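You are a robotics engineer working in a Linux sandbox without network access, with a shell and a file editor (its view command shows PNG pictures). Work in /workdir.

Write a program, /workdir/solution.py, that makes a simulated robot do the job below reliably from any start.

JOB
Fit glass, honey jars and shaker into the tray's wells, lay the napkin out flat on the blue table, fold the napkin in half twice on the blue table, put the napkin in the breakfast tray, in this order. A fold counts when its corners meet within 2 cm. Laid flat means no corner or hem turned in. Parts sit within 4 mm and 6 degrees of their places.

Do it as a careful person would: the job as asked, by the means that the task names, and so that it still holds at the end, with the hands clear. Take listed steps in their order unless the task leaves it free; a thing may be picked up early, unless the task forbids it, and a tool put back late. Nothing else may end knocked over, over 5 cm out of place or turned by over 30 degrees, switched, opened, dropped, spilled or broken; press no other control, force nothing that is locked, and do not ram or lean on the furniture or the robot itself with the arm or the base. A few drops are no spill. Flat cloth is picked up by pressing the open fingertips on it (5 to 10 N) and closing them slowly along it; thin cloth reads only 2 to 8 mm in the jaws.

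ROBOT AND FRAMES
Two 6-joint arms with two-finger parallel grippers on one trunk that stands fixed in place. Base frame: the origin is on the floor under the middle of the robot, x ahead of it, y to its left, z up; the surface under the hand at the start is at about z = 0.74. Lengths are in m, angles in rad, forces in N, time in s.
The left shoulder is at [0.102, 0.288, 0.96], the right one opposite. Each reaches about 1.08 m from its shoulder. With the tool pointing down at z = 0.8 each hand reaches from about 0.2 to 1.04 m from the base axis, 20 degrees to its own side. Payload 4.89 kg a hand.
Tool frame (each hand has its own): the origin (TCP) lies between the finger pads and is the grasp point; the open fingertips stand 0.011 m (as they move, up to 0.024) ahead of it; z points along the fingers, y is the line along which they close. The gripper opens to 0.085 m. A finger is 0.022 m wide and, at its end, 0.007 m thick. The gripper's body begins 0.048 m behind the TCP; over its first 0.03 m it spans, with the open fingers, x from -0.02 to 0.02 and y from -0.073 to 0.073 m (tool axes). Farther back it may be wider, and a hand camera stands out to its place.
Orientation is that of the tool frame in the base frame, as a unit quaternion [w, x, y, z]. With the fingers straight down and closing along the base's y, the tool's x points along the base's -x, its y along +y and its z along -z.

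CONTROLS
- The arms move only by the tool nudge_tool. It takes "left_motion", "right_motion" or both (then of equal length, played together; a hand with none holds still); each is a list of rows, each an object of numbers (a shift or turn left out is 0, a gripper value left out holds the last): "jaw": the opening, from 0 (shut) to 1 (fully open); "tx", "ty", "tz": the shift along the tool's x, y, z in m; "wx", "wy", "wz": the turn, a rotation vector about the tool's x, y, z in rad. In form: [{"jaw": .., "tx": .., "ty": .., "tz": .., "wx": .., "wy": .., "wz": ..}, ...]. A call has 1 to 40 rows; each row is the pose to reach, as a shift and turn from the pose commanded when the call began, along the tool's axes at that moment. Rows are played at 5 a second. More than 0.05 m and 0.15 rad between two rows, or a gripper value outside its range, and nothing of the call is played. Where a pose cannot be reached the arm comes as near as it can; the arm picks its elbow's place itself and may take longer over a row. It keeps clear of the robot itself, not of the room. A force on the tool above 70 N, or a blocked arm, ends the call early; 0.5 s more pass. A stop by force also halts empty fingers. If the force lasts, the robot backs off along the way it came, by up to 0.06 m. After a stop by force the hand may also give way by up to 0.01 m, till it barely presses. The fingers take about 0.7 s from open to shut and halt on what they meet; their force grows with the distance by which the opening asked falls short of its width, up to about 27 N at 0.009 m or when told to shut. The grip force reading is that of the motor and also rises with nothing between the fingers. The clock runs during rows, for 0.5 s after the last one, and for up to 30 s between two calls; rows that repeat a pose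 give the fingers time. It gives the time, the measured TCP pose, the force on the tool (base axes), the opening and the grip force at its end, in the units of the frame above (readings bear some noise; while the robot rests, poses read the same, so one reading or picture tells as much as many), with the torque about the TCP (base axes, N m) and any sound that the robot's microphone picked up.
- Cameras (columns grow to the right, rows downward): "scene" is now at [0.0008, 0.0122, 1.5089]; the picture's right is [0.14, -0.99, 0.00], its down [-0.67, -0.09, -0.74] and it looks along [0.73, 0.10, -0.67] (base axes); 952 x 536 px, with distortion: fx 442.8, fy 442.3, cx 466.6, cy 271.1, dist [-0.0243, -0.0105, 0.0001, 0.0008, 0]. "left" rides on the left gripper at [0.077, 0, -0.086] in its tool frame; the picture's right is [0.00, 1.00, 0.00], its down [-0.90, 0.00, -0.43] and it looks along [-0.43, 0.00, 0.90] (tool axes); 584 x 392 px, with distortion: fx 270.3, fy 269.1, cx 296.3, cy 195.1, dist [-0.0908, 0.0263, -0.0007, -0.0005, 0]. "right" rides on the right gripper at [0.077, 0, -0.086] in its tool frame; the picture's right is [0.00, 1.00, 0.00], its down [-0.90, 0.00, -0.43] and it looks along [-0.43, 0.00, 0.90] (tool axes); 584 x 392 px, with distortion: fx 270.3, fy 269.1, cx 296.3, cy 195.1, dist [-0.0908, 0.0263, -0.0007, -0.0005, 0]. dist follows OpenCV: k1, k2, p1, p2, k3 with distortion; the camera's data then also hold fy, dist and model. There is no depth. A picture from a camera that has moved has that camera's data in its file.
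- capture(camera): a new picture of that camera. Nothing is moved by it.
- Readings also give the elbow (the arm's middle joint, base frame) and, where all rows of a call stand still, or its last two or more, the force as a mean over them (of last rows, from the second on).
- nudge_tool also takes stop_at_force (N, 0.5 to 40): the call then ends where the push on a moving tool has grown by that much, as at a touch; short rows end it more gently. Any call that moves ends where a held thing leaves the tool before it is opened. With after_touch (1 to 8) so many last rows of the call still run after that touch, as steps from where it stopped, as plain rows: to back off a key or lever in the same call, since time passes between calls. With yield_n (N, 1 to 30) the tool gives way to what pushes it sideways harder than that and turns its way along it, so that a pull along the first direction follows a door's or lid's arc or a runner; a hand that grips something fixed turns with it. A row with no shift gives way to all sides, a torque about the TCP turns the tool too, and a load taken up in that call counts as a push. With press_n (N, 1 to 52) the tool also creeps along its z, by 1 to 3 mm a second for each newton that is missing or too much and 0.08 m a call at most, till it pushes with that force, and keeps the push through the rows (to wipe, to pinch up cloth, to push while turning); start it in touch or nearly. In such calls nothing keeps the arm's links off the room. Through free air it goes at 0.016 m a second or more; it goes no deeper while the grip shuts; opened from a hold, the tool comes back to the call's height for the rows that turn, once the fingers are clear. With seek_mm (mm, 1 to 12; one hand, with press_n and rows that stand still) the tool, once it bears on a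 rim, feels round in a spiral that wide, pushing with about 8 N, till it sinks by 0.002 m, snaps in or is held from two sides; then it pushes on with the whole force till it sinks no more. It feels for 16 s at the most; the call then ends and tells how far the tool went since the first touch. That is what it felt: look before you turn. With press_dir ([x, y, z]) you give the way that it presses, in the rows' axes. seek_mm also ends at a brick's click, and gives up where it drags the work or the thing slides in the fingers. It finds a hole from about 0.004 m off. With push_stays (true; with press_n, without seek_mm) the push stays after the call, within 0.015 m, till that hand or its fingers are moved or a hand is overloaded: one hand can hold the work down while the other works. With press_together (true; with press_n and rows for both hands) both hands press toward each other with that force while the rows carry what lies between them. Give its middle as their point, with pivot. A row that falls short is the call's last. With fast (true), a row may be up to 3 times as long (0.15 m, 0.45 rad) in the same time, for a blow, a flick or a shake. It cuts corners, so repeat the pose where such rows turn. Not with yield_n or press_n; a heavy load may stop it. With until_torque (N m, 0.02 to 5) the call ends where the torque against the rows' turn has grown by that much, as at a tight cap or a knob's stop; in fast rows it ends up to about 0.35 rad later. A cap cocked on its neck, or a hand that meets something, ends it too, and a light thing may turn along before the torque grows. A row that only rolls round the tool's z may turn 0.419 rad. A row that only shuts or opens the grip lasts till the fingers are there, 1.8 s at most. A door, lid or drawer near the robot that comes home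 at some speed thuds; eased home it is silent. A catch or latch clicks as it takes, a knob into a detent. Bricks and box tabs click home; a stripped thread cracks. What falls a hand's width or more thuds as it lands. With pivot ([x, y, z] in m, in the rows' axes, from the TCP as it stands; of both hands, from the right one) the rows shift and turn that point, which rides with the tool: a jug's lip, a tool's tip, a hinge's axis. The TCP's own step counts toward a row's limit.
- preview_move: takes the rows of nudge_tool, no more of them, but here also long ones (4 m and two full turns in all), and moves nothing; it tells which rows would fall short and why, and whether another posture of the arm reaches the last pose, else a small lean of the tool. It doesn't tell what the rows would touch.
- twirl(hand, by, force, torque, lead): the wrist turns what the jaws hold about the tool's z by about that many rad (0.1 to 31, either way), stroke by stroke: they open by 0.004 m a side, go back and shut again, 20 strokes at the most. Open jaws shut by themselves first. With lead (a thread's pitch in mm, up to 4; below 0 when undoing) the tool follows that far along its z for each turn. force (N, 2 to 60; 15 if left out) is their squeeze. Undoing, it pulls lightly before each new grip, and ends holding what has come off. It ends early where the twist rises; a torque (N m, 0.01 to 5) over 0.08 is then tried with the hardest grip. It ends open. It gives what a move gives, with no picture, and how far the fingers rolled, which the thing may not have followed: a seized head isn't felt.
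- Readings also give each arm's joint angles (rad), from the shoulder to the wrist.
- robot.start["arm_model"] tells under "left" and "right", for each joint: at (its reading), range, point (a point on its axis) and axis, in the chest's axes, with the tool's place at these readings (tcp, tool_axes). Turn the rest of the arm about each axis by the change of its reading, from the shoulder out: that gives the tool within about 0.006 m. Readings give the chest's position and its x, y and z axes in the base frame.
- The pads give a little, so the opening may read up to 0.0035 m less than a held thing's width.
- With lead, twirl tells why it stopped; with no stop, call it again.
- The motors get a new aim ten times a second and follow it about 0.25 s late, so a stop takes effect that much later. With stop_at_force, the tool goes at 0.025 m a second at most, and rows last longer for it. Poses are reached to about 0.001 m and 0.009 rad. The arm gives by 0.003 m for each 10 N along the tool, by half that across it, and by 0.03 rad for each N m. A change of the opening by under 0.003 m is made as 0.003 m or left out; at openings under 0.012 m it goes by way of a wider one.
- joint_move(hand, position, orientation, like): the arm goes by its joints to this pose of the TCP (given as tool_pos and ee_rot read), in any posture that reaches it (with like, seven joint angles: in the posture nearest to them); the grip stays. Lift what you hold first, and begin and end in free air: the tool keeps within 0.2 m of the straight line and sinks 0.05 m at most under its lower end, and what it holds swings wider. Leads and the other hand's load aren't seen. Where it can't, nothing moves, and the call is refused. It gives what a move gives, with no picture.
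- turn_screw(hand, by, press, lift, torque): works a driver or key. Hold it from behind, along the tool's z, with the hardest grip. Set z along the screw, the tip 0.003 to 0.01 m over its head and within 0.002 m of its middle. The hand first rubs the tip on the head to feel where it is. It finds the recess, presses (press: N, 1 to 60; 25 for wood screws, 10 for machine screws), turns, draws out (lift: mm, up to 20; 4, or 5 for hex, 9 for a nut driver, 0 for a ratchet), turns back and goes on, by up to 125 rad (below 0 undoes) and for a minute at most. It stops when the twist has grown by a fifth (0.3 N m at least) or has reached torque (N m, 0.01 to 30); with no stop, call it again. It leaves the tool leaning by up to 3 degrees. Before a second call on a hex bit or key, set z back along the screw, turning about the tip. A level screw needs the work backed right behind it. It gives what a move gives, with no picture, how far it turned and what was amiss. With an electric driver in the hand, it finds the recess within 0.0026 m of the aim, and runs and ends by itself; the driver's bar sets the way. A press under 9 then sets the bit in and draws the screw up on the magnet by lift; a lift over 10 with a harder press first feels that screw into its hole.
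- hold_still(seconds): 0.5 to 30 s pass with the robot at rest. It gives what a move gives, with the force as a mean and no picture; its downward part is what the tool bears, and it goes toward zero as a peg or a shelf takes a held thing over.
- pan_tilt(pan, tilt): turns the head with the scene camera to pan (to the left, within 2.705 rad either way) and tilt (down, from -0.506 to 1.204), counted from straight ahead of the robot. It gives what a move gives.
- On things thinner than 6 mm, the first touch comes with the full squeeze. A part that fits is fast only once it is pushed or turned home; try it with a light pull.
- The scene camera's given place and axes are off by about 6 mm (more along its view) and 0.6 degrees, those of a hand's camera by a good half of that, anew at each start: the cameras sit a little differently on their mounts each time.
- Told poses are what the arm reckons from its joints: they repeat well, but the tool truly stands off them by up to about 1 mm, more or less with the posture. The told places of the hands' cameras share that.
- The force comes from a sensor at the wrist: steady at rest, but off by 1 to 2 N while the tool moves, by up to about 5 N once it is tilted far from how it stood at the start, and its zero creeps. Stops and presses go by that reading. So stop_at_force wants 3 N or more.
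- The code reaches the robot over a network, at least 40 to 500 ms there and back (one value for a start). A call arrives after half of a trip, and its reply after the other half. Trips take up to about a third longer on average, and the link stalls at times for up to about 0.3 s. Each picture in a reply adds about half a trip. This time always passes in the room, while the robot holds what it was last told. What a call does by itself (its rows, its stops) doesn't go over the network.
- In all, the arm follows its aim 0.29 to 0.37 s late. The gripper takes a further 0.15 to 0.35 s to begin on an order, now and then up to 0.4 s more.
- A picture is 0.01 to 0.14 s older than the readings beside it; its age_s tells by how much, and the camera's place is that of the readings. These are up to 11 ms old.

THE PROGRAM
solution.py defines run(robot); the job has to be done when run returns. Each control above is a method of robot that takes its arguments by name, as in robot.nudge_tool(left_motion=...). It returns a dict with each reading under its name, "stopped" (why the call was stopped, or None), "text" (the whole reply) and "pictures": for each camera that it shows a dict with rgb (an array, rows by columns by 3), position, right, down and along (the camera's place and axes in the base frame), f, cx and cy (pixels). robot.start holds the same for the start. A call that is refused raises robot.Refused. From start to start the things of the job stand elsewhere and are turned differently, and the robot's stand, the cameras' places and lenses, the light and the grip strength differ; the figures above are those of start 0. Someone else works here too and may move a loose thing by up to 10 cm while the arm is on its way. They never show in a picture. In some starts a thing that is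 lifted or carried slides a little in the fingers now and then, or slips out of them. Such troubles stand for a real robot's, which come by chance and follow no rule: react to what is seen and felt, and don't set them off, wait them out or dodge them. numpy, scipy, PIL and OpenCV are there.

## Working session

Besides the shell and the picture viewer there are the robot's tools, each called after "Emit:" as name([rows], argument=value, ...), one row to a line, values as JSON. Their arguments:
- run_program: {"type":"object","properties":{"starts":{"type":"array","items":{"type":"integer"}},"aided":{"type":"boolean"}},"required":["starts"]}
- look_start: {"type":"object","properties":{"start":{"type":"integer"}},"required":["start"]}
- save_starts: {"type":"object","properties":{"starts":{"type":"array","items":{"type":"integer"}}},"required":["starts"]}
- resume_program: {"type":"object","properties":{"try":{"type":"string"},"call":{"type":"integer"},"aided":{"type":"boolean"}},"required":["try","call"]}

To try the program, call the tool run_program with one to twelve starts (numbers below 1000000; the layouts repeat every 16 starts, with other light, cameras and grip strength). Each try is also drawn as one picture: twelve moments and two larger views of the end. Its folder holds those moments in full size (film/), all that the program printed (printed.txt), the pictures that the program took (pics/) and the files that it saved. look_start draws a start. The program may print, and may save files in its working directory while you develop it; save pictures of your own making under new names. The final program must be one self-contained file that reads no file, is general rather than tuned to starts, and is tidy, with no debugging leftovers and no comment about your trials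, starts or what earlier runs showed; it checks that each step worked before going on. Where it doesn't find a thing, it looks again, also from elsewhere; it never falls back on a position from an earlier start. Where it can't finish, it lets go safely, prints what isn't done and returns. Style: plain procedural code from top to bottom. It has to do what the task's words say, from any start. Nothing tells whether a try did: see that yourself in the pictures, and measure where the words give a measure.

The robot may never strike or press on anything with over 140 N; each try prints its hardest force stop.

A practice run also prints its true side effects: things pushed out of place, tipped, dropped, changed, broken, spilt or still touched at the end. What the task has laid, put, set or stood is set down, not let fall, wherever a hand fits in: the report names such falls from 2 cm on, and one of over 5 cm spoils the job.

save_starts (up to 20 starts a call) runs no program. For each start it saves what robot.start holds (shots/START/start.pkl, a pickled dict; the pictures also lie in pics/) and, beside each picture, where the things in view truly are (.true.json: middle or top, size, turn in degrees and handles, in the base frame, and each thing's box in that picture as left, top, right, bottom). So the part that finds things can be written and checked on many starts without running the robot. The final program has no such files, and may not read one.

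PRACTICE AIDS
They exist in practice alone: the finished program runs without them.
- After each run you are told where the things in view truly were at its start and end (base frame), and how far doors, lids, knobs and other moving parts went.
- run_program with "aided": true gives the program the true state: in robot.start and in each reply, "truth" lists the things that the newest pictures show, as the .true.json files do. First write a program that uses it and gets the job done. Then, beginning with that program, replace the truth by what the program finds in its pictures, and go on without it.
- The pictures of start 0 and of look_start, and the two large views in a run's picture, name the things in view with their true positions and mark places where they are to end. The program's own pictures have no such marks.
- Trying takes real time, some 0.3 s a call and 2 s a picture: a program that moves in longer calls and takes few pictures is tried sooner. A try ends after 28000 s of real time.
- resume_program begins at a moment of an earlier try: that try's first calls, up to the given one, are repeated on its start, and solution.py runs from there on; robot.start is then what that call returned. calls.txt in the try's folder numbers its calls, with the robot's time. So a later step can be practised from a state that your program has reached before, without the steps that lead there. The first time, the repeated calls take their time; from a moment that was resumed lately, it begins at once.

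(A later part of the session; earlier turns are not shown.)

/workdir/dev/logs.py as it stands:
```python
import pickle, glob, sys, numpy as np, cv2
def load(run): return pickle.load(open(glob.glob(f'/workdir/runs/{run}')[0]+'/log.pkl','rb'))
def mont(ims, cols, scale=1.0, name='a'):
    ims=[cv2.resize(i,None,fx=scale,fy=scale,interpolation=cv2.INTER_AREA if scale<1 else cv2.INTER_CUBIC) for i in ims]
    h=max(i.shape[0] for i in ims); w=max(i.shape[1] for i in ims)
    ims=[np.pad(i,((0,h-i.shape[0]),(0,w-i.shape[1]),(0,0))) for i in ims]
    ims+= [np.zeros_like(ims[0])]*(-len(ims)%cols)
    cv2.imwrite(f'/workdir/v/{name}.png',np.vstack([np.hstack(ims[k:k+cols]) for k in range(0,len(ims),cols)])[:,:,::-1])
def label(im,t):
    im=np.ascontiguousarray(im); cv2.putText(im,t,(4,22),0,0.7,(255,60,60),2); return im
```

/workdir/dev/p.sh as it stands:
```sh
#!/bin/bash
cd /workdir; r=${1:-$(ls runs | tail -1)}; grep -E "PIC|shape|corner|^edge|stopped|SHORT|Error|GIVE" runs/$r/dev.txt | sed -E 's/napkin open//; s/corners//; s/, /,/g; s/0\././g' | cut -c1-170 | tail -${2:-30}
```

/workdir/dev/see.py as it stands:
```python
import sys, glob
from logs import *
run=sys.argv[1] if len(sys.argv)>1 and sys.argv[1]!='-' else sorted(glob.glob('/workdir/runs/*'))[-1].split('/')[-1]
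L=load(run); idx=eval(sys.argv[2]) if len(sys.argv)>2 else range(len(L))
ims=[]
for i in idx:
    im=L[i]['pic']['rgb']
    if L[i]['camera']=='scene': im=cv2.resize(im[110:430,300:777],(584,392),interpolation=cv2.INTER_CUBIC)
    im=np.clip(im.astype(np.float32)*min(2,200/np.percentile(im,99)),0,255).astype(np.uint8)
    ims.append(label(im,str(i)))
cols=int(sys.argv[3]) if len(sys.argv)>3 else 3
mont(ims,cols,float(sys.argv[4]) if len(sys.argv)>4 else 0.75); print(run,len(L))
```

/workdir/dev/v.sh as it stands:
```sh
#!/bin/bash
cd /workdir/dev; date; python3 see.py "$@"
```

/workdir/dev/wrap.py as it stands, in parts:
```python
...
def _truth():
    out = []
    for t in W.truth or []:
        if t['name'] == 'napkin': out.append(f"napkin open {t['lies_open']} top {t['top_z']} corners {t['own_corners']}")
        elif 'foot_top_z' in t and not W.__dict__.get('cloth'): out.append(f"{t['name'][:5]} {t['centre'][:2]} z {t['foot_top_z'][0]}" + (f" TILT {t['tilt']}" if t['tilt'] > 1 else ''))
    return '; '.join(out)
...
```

Emit:
run_program(starts=[2,3,10,11], aided=true)

```text
start 2: the program ran to its end; ended at 225 s after 141 calls; force stops 0; side effects: none; picture: runs/036_start2/film.png
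truly, at the start (base frame, m): breakfast tray middle [0.929, 0.425, 0.755], turned -178.0 degrees; juice glass middle [0.927, 0.227, 0.783], turned -107.0 degrees; honey jar middle [0.836, 0.25, 0.77], turned -87.0 degrees; honey jar middle [0.882, 0.143, 0.77], turned -139.0 degrees; salt shaker middle [0.767, 0.15, 0.773], turned -91.0 degrees; napkin middle [0.823, -0.12, 0.759], its own corners [[0.855, -0.084, 0.74], [0.915, -0.179, 0.743], [0.846, -0.227, 0.741], [0.706, -0.003, 0.742]], 25% lying open; blue table top [0.89, 0.1, 0.74], turned 0.0 degrees; breakfast tray top [0.891, 0.424, 0.746], turned -178.0 degrees
truly, at the end (base frame, m): breakfast tray middle [0.933, 0.431, 0.755], turned -179.0 degrees; juice glass middle [1.056, 0.346, 0.789], turned -103.0 degrees; honey jar middle [1.054, 0.414, 0.776], turned -117.0 degrees; honey jar middle [1.054, 0.473, 0.776], turned -115.0 degrees; salt shaker middle [1.053, 0.53, 0.779], turned -63.0 degrees; napkin middle [0.939, 0.15, 0.759], its own corners [[0.914, 0.217, 0.741], [1.009, -0.052, 0.753], [0.899, 0.221, 0.75], [0.861, 0.3, 0.741]], 26% lying open; blue table top [0.89, 0.1, 0.74], turned 0.0 degrees; breakfast tray top [0.895, 0.431, 0.746], turned -179.0 degrees
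truly, parts that move: back right burner knob turns from 0 (shut) to 180 (open) degrees: 0 at the start, 0 to 0 on the way, 0 at the end
items 111; GIVEUP no corners

start 3: the program ran to its end; ended at 318 s after 191 calls; force stops 0; side effects: none; picture: runs/036_start3/film.png
truly, at the start (base frame, m): breakfast tray middle [0.87, 0.425, 0.755], turned 179.0 degrees; juice glass middle [0.891, 0.237, 0.783], turned -89.0 degrees; honey jar middle [0.82, 0.222, 0.77], turned -90.0 degrees; honey jar middle [0.905, 0.093, 0.77], turned -81.0 degrees; salt shaker middle [0.785, 0.137, 0.773], turned -116.0 degrees; napkin middle [0.823, -0.12, 0.759], its own corners [[0.855, -0.084, 0.74], [0.915, -0.179, 0.743], [0.846, -0.227, 0.741], [0.706, -0.003, 0.742]], 25% lying open; blue table top [0.89, 0.1, 0.74], turned 0.0 degrees; breakfast tray top [0.832, 0.425, 0.746], turned 179.0 degrees
truly, at the end (base frame, m): breakfast tray middle [0.87, 0.425, 0.755], turned 179.0 degrees; juice glass middle [0.99, 0.337, 0.789], turned -87.0 degrees; honey jar middle [0.991, 0.403, 0.776], turned -136.0 degrees; honey jar middle [0.991, 0.465, 0.776], turned -6.0 degrees; salt shaker middle [0.993, 0.521, 0.779], turned -41.0 degrees; napkin middle [0.83, 0.43, 0.749], its own corners [[0.74, 0.342, 0.747], [0.742, 0.339, 0.751], [0.739, 0.337, 0.751], [0.743, 0.341, 0.748]], 25% lying open; blue table top [0.89, 0.1, 0.74], turned 0.0 degrees; breakfast tray top [0.832, 0.425, 0.746], turned 179.0 degrees
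truly, parts that move: back right burner knob turns from 0 (shut) to 180 (open) degrees: 0 at the start, 0 to 0 on the way, 0 at the end
items 104; flat 130; faces [0.0016, 0.0016]; fold1 151 [-4, 8, 6, -1]; faces [0.0019, 0.0019]; fold2 172 gap 0.011 [[-6, -2], [1, 3], [5, -3], [0, 2]]; faces [0.0035]; tray 191 gap 0.006 [[-1, 2], [1, -1], [-2, -3], [2, 1]]; False

start 10: the program ran to its end; ended at 312 s after 193 calls; force stops 0; side effects: none; picture: runs/036_start10/film.png
truly, at the start (base frame, m): breakfast tray middle [0.849, 0.423, 0.755], turned 179.0 degrees; juice glass middle [0.928, 0.219, 0.783], turned -78.0 degrees; honey jar middle [0.786, 0.233, 0.77], turned -89.0 degrees; honey jar middle [0.88, 0.125, 0.77], turned -86.0 degrees; salt shaker middle [0.804, 0.103, 0.773], turned -109.0 degrees; napkin middle [0.823, -0.12, 0.759], its own corners [[0.855, -0.084, 0.74], [0.915, -0.179, 0.743], [0.846, -0.227, 0.741], [0.706, -0.003, 0.742]], 25% lying open; blue table top [0.89, 0.1, 0.74], turned 0.0 degrees; breakfast tray top [0.811, 0.423, 0.746], turned 179.0 degrees
truly, at the end (base frame, m): breakfast tray middle [0.849, 0.423, 0.755], turned 179.0 degrees; juice glass middle [0.969, 0.335, 0.789], turned -72.0 degrees; honey jar middle [0.969, 0.402, 0.776], turned -134.0 degrees; honey jar middle [0.969, 0.464, 0.776], turned -11.0 degrees; salt shaker middle [0.97, 0.519, 0.779], turned -23.0 degrees; napkin middle [0.808, 0.429, 0.749], its own corners [[0.715, 0.346, 0.747], [0.72, 0.339, 0.752], [0.719, 0.338, 0.751], [0.716, 0.343, 0.747]], 26% lying open; blue table top [0.89, 0.1, 0.74], turned 0.0 degrees; breakfast tray top [0.811, 0.423, 0.746], turned 179.0 degrees
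truly, parts that move: back right burner knob turns from 0 (shut) to 180 (open) degrees: 0 at the start, 0 to 0 on the way, 0 at the end
items 106; flat 132; faces [0.0016, 0.0016]; fold1 153 [-2, 4, 0, -3]; faces [0.0021, 0.0021]; fold2 174 gap 0.010 [[-5, -3], [1, 1], [4, 2], [-2, -1]]; faces [0.0029]; tray 193 gap 0.009 [[-3, 4], [2, -3], [1, -4], [-2, 2]]; True

start 11: the program ran to its end; ended at 364 s after 203 calls; force stops 0; side effects: none; picture: runs/036_start11/film.png
truly, at the start (base frame, m): breakfast tray middle [0.807, 0.425, 0.755], turned -180.0 degrees; juice glass middle [0.916, 0.215, 0.783], turned -68.0 degrees; honey jar middle [0.751, 0.196, 0.77], turned -76.0 degrees; honey jar middle [0.927, 0.135, 0.77], turned -78.0 degrees; salt shaker middle [0.861, 0.067, 0.773], turned -66.0 degrees; napkin middle [0.823, -0.12, 0.759], its own corners [[0.855, -0.084, 0.74], [0.915, -0.179, 0.743], [0.846, -0.227, 0.741], [0.706, -0.003, 0.742]], 25% lying open; blue table top [0.89, 0.1, 0.74], turned 0.0 degrees; breakfast tray top [0.769, 0.424, 0.746], turned -180.0 degrees
truly, at the end (base frame, m): breakfast tray middle [0.807, 0.425, 0.755], turned -180.0 degrees; juice glass middle [0.929, 0.34, 0.789], turned -57.0 degrees; honey jar middle [0.927, 0.406, 0.776], turned -115.0 degrees; honey jar middle [0.926, 0.467, 0.776], turned -112.0 degrees; salt shaker middle [0.926, 0.524, 0.779], turned 26.0 degrees; napkin middle [0.769, 0.421, 0.75], its own corners [[0.675, 0.33, 0.747], [0.674, 0.334, 0.749], [0.683, 0.33, 0.75], [0.689, 0.33, 0.748]], 26% lying open; blue table top [0.89, 0.1, 0.74], turned 0.0 degrees; breakfast tray top [0.769, 0.424, 0.746], turned -180.0 degrees
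truly, parts that move: back right burner knob turns from 0 (shut) to 180 (open) degrees: 0 at the start, 0 to 0 on the way, 0 at the end
items 106; flat 132; faces [0.0015, 0.0015]; fold1 163 [-16, 2, -12, 0]; faces [0.0032, 0.002]; fold2 184 gap 0.016 [[-1, -6], [-2, -7], [2, 3], [1, 9]]; faces [0.0036]; tray 203 gap 0.016 [[-5, -1], [-6, 3], [3, -1], [9, -1]]; False
```

View /workdir/runs/036_start3/film.png

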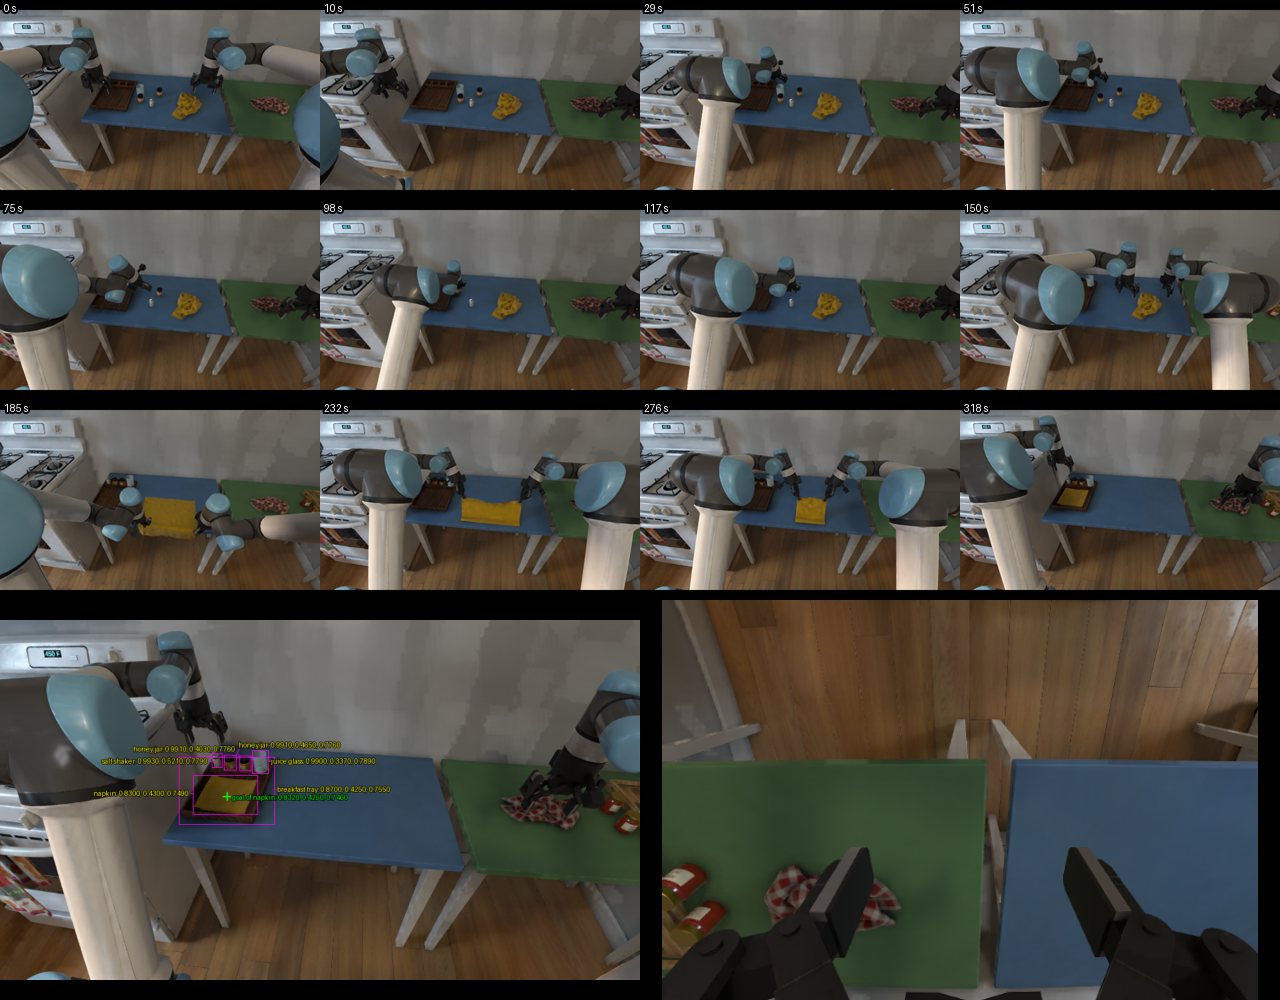

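```bash
cd /workdir; grep -nE "PIC|shape|corner|^edge|stopped|SHORT|Error|GIVE|press" runs/036_start2/dev.txt | sed -E 's/napkin open//; s/corners//; s/, /,/g; s/0\././g; s/\{.press_n[^}]*\}//' | cut -c1-260 | tail -22; dev/v.sh 036_start2 "range(len(L)-8,len(L))" 4 0.6
```

```text
130:shape [.6692,-.0837,.8517,-.2499,.9671,-.0785,.6995,-.0145] [-.1251,-.1655,-.0969,-.2965] mis .0279
131:[116] nudge 9 spread_by_ t 173.9  l [.7048,.0374,.9256] w .0846 r [.8432,-.2637,.9258] w .085 
132:[117] nudge 6 take_corner t 176.7  r [.8421,-.2221,.8544] w .085 
133:[118] PIC 48 right take_corner<spread_by_<lay_flat  .25 top .797 corners [[.855,-.084,.74],[.915,-.179,.743],[.846,-.227,.741],[.706,-.003,.742]]
134:corner right [.8428,-.2225] [(array([ .8456,-.2258]),array([.41,.91]),array([.1,.2,.4,.6]))]
136:[120] nudge 10 press t 183.2  r [.8403,-.2064,.7657] w .0016 
137:[121] nudge 3 press t 185.1  r [.8398,-.2064,.7655] w .0265 
139:[123] nudge 6 take_corner t 188.1  r [.8463,-.2261,.8547] w .085 
140:[124] PIC 49 right take_corner<spread_by_<lay_flat  .27 top .797 corners [[.855,-.084,.74],[.922,-.176,.75],[.851,-.231,.741],[.706,-.003,.742]]
141:corner right [.8456,-.2258] [(array([ .8504,-.2306]),array([.3 ,.95]),array([.5,.5,1.7,.4]))]
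143:[126] nudge 15 press t 198.8  r [.8265,-.2091,.7659] w .0023 
144:[127] nudge 2 take_corner t 20.8  l [.7056,-.0037,.8534] w .0846 
145:[128] PIC 50 left take_corner<spread_by_<lay_flat  .29 top .796 corners [[.856,-.084,.74],[.926,-.174,.752],[.82,-.234,.74],[.703,-.006,.742]]
146:corner left [.7053,-.0036] [(array([ .7028,-.0061]),array([-.39,-.92]),array([.1,.5,.1,.7]))]
148:[130] nudge 15 press t 208.1  l [.7042,-.0395,.7652] w .002 
151:[133] PIC 51 scene spread_by_<lay_flat  .11 top 1.156 corners [[1.003,.177,.84],[1.027,-.163,.817],[.996,-.142,1.107],[1.002,.157,1.111]]
152:[134] nudge 24 carry t 216.1  l [.917,.1712,1.0795] w .002 r [.9173,-.1716,1.079] w .0 stopped in row 5 (right hand): the held thing left the tool; the commanded pose is now the measured one
156:[138] PIC 52 left look_at_napkin<lay_flat  .26 top .816  [[.914,.217,.741],[1.009,-.052,.753],[.899,.221,.75],[.861,.3,.741]]
157:[139] PIC 53 scene look_at_napkin<lay_flat  .26 top .816  [[.914,.217,.741],[1.009,-.052,.753],[.899,.221,.75],[.861,.3,.741]]
159:[141] PIC 54 left look_at_napkin<lay_flat  .26 top .816  [[.914,.217,.741],[1.009,-.052,.753],[.899,.221,.75],[.861,.3,.741]]
160:shape [1.0078,-.1304,1.0137,.0749,.986,.2833,.8133,.3097] [-.1666,-.1618,-.1973,.1092] mis .0785
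161:GIVEUP no 
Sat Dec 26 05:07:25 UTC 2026
036_start2 55
```

View /workdir/v/a.png

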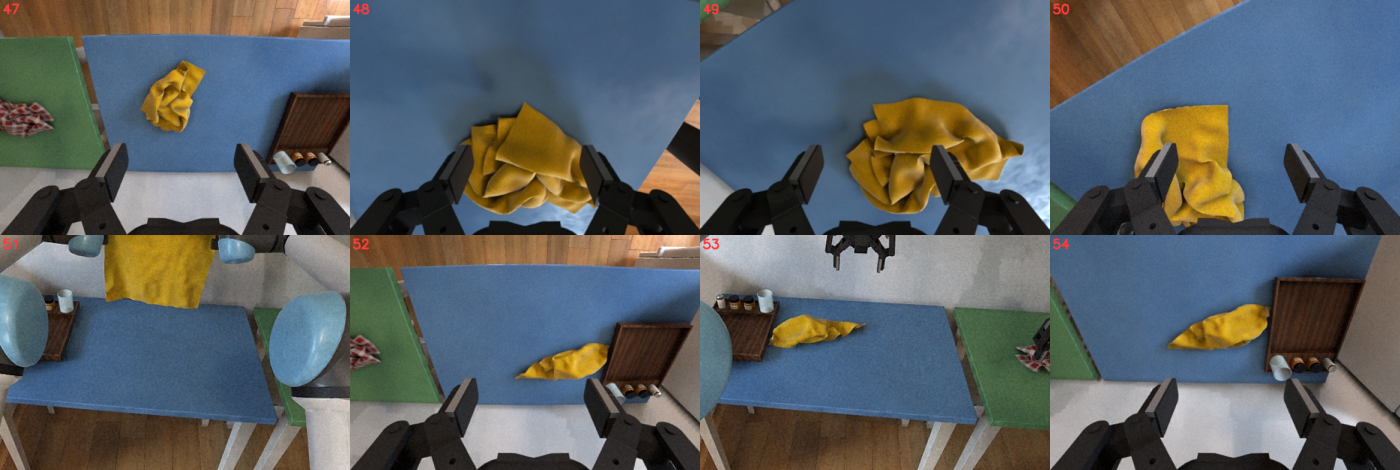

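```bash
cd /workdir; for s in 3 10 11; do echo == $s; grep -E "press t|^corner|shape|^edge [^k]|stopped.*left the|SHORT" runs/036_start$s/dev.txt | sed -E 's/, /,/g; s/0\././g; s/\{.press_n[^}]*\}//; s/array//g; s/nudge //; s/t [0-9.]+ //; s/\[\.[0-9,.-]*\] w/w/g' | cut -c1-130; done | head -75
```

```text
== 3
edge table .601 622
shape [.6701,-.0863,.8523,-.2514,.9672,-.0821,.6999,-.0165] [-.1262,-.1674,-.0968,-.2961] mis .0278
corner right [.8435,-.2244] [(([ .8458,-.2251]),([.4 ,.92]),([.4,.5,.2,.6]))]
[113] 10 press  r w .0019 
corner left [.7065,-.0055] [(([ .7054,-.0046]),([-.44,-.9 ]),([.1,.7,.3,.6]))]
[117] 15 press  l w .0024 
shape [.603,-.1704,.8635,-.1688,.8725,.195,.603,.1957] [-.1115,-.0081,-.1025,-.0059] mis .0039
[127] 17 press  l w .0305 r w .0305 
shape [.5927,-.1394,.9456,-.1869,1.0041,.1749,.6286,.2307] [-.0159,-.0055,.0076,-.0002] mis .0094
edge [.6066,.0462] -.1408
[132] 11 press  l w .0608 r w .0599 
edge [.5818,.0015] -.0014
[137] 12 scoop_at_edge  l w .0605 r w .0599  SHORT left  row 10 (row 10: joint 4 at its end (1 is at the shoulder); short by .007 
[140] 8 scoop_at_edge  l w .0016 r w .0016  SHORT left  row 6 (row 6: joint 4 at its end (1 is at the shoulder); short by .006 m a
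edge far [.8238,.0012] -.0014 [.8189,.0052,-.025] [20,14]
shape [.6332,-.1846,.82,-.1798,.8234,.1933,.6407,.192] [.0008,.0012,-.0034,.0046] mis .0046
edge [.7267,-.1793] 1.5563
[153] 25 press  l w .0608 r w .0608 
edge [.5824,-.0015] .0105
edge far [.8244,.0011] .0105 [.8235,.0023,.0082] [13,19]
shape [.6453,-.0896,.8272,-.0962,.8397,.092,.6505,.1009] [-.004,.0026,.0034,.0045] mis .0057
edge [.6479,.0056] -.0418
[174] 12 press  l w .0605 
edge [.5806,-.0011] .0023
shape [.7364,.3339,.936,.3285,.9447,.5345,.7416,.532] [.0137,.0201,.0171,.0121] mis .0048
== 10
edge table .6 652
shape [.6682,-.0849,.8507,-.2518,.9658,-.0817,.6991,-.0167] [-.1247,-.1666,-.0975,-.2971] mis .0274
corner right [.8428,-.2249] [(([ .8455,-.2265]),([.41,.91]),([.3,.3,.5,.5]))]
[115] 10 press  r w .0021 
corner left [.7052,-.0054] [(([ .7056,-.0041]),([-.44,-.9 ]),([. ,.6,.2,.7]))]
[119] 15 press  l w .0021 
shape [.602,-.1708,.8603,-.1666,.8629,.199,.602,.1949] [-.1137,-.0064,-.1111,-.0063] mis .0043
[129] 17 press  l w .0296 r w .0299 
shape [.6182,-.1903,.9912,-.1819,.9882,.1833,.6136,.1826] [.0011,-.0067,.0025,.001] mis .0030
edge [.6177,-.0038] .0122
[134] 10 press  l w .0603 r w .0603 
edge [.5797,-.0001] .0004
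[139] 12 scoop_at_edge  l w .0601 r w .0603  SHORT left  row 10 (row 10: joint 4 at its end (1 is at the shoulder); short by .007 
[142] 8 scoop_at_edge  l w .0016 r w .0016  SHORT left  row 6 (row 6: joint 4 at its end (1 is at the shoulder); short by .007 m a
edge far [.8217,.0] .0004 [.8204,.0024,-.0222] [23,13]
shape [.6325,-.1837,.8189,-.1843,.829,.1893,.6454,.1946] [.0004,.0017,-.0023,.0065] mis .0034
edge [.7258,-.1799] 1.5402
[155] 25 press  l w .0601 r w .0608 
edge [.5758,-.0065] .0137
edge far [.8178,-.0031] .0137 [.8232,.0012,.0077] [18,21]
shape [.6471,-.0961,.8304,-.0948,.8317,.0926,.6441,.0944] [-.0028,.0013,.0016,.0045] mis .0030
edge [.6456,-.0008] -.0014
[176] 12 press  l w .0603 
edge [.5792,-.0002] .0028
shape [.7111,.3325,.9127,.3286,.9205,.5316,.718,.5311] [.0156,.0172,.0165,.0127] mis .0046
== 11
edge table .599 603
shape [.6681,-.0847,.8497,-.2495,.9646,-.0809,.6984,-.0152] [-.1268,-.168,-.0978,-.2962] mis .0277
corner right [.8412,-.2228] [(([ .8454,-.2249]),([.41,.91]),([.3,.5,.4,.6]))]
[115] 10 press  r w .002 
corner left [.7048,-.0042] [(([ .7059,-.0042]),([-.43,-.9 ]),([.1,.6,.2,.6]))]
[119] 15 press  l w .002 
shape [.601,-.1661,.8532,-.1709,.8645,.1969,.601,.1993] [-.1198,-.004,-.1084,-.0066] mis .0036
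[129] 17 press  l w .0304 r w .0299 
shape [.6144,-.1799,.9851,-.1828,.9952,.1814,.623,.1934] [-.0013,-.0076,.0004,.0014] mis .0023
edge [.6182,.0068] -.0201
[134] 10 press  l w .0609 r w .0609 
edge [.5837,-.0027] .0474
[139] 8 press  l w .0604 r w .0604 
edge [.5785,-.0011] .0317
[144] 8 press  l w .0609 r w .0604 
edge [.5782,-.0009] .0301
[149] 12 scoop_at_edge  l w .0604 r w .0604  SHORT left  row 10 (row 10: joint 4 at its end (1 is at the shoulder); short by .007 
[152] 8 scoop_at_edge  l w .0015 r w .0015  SHORT left  row 6 (row 6: joint 4 at its end (1 is at the shoulder); short by .006 m a
edge far [.8201,.0064] .0301 [.8254,.0101,.002] [20,12]
shape [.6481,-.1753,.8303,-.1745,.8393,.1979,.6584,.2025] [-.0038,.0005,-.0051,.006] mis .0057
edge [.7393,-.1717] 1.5453
[165] 25 press  l w .0609 r w .0609 
```

```bash
cd /workdir; for s in 2 3 10; do grep -E " carry t|PIC.*spread_by" runs/036_start$s/dev.txt | grep -v take_corner | sed -E 's/, /,/g; s/0\././g' | cut -c1-210 | head -3; done; cd dev; python3 - <<'P'
from logs import *
for r,i in (('036_start2',51),('036_start3',None),('036_start10',None),('036_start11',None)):
    L=load(r); e=[e for e in L if e['tag'].startswith('spread_by')][0]; n=e['now']
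    print(r,n['left_ft_force'],n['right_ft_force'],n['left_width'],n['right_width'])
P
grep -n "^13[0-5]\b" /workdir/runs/036_start2/calls.txt | cut -c1-200
```

```text
[132] nudge 19 carry t 214.3  l [.982,.1471,1.1438] w .0027 r [.98,-.1488,1.1446] w .007 
[133] PIC 51 scene spread_by_corners<lay_flat napkin open .11 top 1.156 corners [[1.003,.177,.84],[1.027,-.163,.817],[.996,-.142,1.107],[1.002,.157,1.111]]
[134] nudge 24 carry t 216.1  l [.917,.1712,1.0795] w .002 r [.9173,-.1716,1.079] w .0 stopped in row 5 (right hand): the held thing left the tool; the commanded pose is now the measured one
[119] nudge 19 carry t 175.3  l [.9809,.1564,1.1472] w .0024 r [.9807,-.1578,1.1474] w .0019 
[120] PIC 47 scene spread_by_corners<lay_flat napkin open .15 top 1.155 corners [[1.003,.194,.826],[1.071,-.152,.814],[.983,-.175,1.124],[1.004,.165,1.113]]
[121] nudge 24 carry t 181.1  l [.5164,.1573,.7801] w .0024 r [.5162,-.1584,.7805] w .0019 
[121] nudge 19 carry t 178.1  l [.9806,.1572,1.1449] w .0021 r [.9805,-.157,1.1455] w .0016 
[122] PIC 47 scene spread_by_corners<lay_flat napkin open .15 top 1.153 corners [[1.002,.2,.828],[1.065,-.143,.811],[.983,-.173,1.122],[1.002,.169,1.112]]
[123] nudge 24 carry t 183.8  l [.5142,.158,.7795] w .0021 r [.5145,-.1565,.7791] w .0016 
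036_start2 [-2.5, -28.7, -2.5] [-5.0, 28.2, 0.7] 0.0027 0.007
036_start3 [-2.7, -10.6, -1.2] [-0.7, 8.5, 2.0] 0.0024 0.0019
036_start10 [-0.5, -4.3, 2.0] [0.8, 5.8, 0.1] 0.0021 0.0016
036_start11 [-1.7, -4.7, 1.0] [0.2, 6.3, -0.8] 0.002 0.002
130:130 208.1 s nudge_tool
131:131 209.6 s nudge_tool
132:132 214.3 s nudge_tool
133:133 214.4 s capture
134:134 216.1 s nudge_tool
135:135 218.5 s nudge_tool
```

```bash
cd /workdir; dev/p.sh 036_start11 40 | grep PIC | cut -c1-150 | tail -19 | head -12; cd dev; python3 - <<'P'
from logs import *
L=load('036_start11'); idx=[i for i,e in enumerate(L) if e['tag'].startswith(('scoop','fold_over','look_at'))]
print(idx)
P
cd ..; dev/v.sh 036_start11 "[53,54,55,57,58,59]" 3 0.8
```

```text
[151] PIC 53 left scoop_at_edge<fold_over<fold  .99 top .752  [[.947,.196,.741],[.96,-.175,.741],[.586,-.186,.75],[.578,.185,.748]]
[153] PIC 54 left scoop_at_edge<fold_over<fold  .98 top .751  [[.947,.196,.741],[.96,-.175,.741],[.591,-.184,.748],[.579,.184,.751]]
[156] PIC 55 scene fold_over<fold  .53 top .878  [[.823,.193,.741],[.831,-.175,.741],[.719,-.178,.871],[.706,.19,.878]]
[157] PIC 56 left fold_over<fold  .53 top .878  [[.823,.193,.741],[.831,-.175,.741],[.719,-.178,.871],[.706,.19,.878]]
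[159] PIC 57 left fold_over<fold  .51 top .767  [[.843,.194,.743],[.838,-.174,.741],[.817,-.172,.758],[.809,.197,.767]]
[163] PIC 58 left look_at_napkin<fold  .51 top .756  [[.843,.195,.741],[.837,-.174,.741],[.825,-.174,.751],[.827,.197,.741]]
[168] PIC 59 left look_at_napkin<bring_to_edge<fold  .5 top .756  [[.95,-.092,.741],[.582,-.104,.733],[.577,-.092,.741],[.951,-.077,.741]]
[172] PIC 60 left scoop_at_edge<fold_over<fold  .5 top .762  [[.95,-.092,.741],[.582,-.103,.749],[.578,-.091,.75],[.951,-.077,.741]]
[174] PIC 61 left scoop_at_edge<fold_over<fold  .51 top .756  [[.95,-.091,.741],[.58,-.103,.744],[.576,-.091,.745],[.951,-.076,.741]]
[177] PIC 62 scene fold_over<fold  .28 top .889  [[.824,-.097,.741],[.711,-.099,.878],[.712,-.086,.878],[.825,-.082,.741]]
[178] PIC 63 left fold_over<fold  .28 top .889  [[.824,-.097,.741],[.711,-.099,.877],[.712,-.086,.878],[.825,-.082,.741]]
[180] PIC 64 left fold_over<fold  .26 top .775  [[.828,-.096,.741],[.814,-.097,.765],[.814,-.086,.765],[.83,-.081,.742]]
[44, 48, 49, 50, 51, 52, 53, 54, 55, 56, 57, 58, 59, 60, 61, 62, 63, 64, 65, 66, 67, 68, 71]
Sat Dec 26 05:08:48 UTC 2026
036_start11 72
```

View /workdir/v/a.png

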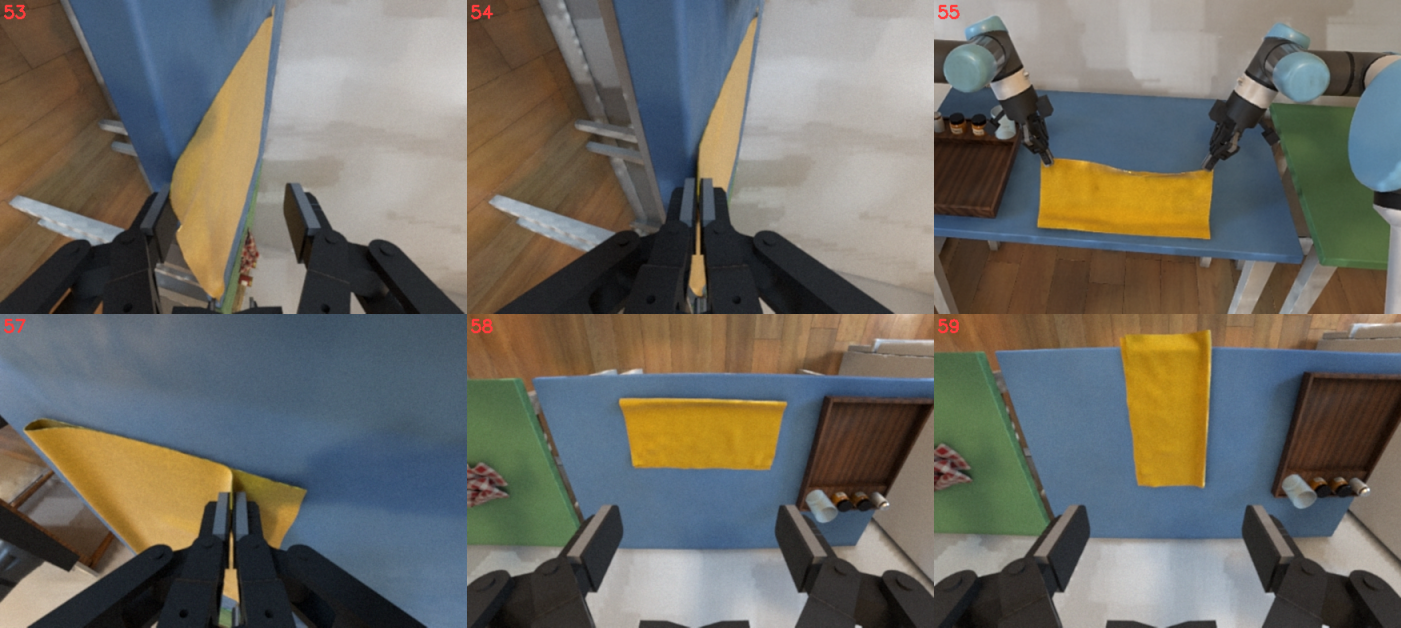

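```bash
cd /workdir; sed -n '/^\[124\]/,/^\[130\]/p' runs/036_start3/dev.txt | sed -E 's/, /,/g; s/0\././g' | cut -c1-220; cd dev; python3 - <<'P'
from logs import *
for r in ('036_start3','036_start10','036_start11'):
    L=load(r)
    print(r,[(e['now']['left_ft_force'][2],e['now']['right_ft_force'][2]) for e in L if e['tag'].startswith(('look_at','take_corner','fold_over'))])
P
```

```text
[124] nudge 9 look_at_napkin t 188.6  l [.6682,-.0012,1.1681] w .0848 r [.5513,-.4495,1.0403] w .0853 
[125] PIC 48 left look_at_napkin<lay_flat napkin open .74 top .746 corners [[.87,.197,.741],[.865,-.172,.741],[.597,-.168,.633],[.605,.196,.645]]
shape [.603,-.1704,.8635,-.1688,.8725,.195,.603,.1957] [-.1115,-.0081,-.1025,-.0059] mis .0039
[126] nudge 14 come_down t 192.5  l [.8272,.1559,.7737] w .0305 r [.8192,-.13,.7724] w .0305 
[127] nudge 17 press t 196.6 {'press_n': 4,'press_dir': [.4346946970882263,-.0014227303059077493,.9005767575064614]} l [.9559,.1435,.7666] w .0305 r [.9482,-.1422,.7667] w .0305 
[128] nudge 2 rise t 198.6  l [.9568,.1431,.845] w .0305 r [.948,-.1416,.8449] w .0305 
[129] nudge 13 look_at_napkin t 201.9  l [.6954,-.0007,1.1675] w .0853 r [.55,-.45,1.0409] w .0848 
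[130] PIC 49 left look_at_napkin<lay_flat napkin open .99 top .747 corners [[1.002,.178,.741],[.948,-.189,.741],[.576,-.137,.741],[.636,.233,.741]]
036_start3 [(-0.2, 0.2), (0.0, -0.3), (-0.1, 7.4), (0.2, -0.1), (-0.3, -0.5), (-0.5, -0.6), (0.3, -1.5), (0.3, -1.5), (0.8, -0.4), (0.0, -0.7), (0.3, -0.4), (0.4, -0.8), (0.4, -0.8), (0.6, -0.3), (0.4, -0.7), (-0.6, -0.4), (0.0, -0.1)]
036_start10 [(0.2, 0.1), (0.2, 0.0), (0.4, 7.6), (0.6, 0.6), (0.0, 0.1), (0.1, 0.2), (0.4, 1.0), (0.4, 1.0), (1.2, 1.2), (0.0, 0.2), (0.4, 0.3), (0.3, 1.1), (0.3, 1.1), (0.8, 3.6), (-0.3, 0.4), (-1.0, 0.6), (0.1, 0.2)]
036_start11 [(-0.3, 0.0), (-0.2, 0.5), (0.2, 8.2), (-0.2, 0.4), (-0.9, 0.2), (-0.8, 0.4), (-0.5, 0.5), (-0.5, 0.2), (-0.4, -0.6), (-0.4, -0.6), (0.3, 4.4), (-0.5, 0.6), (-0.3, 0.7), (-0.8, -0.1), (-0.8, -0.1), (-0.4, 2.3), (-0.4, 0.4), (-0.8, 0.4), (-0.2, 0.4)]
```

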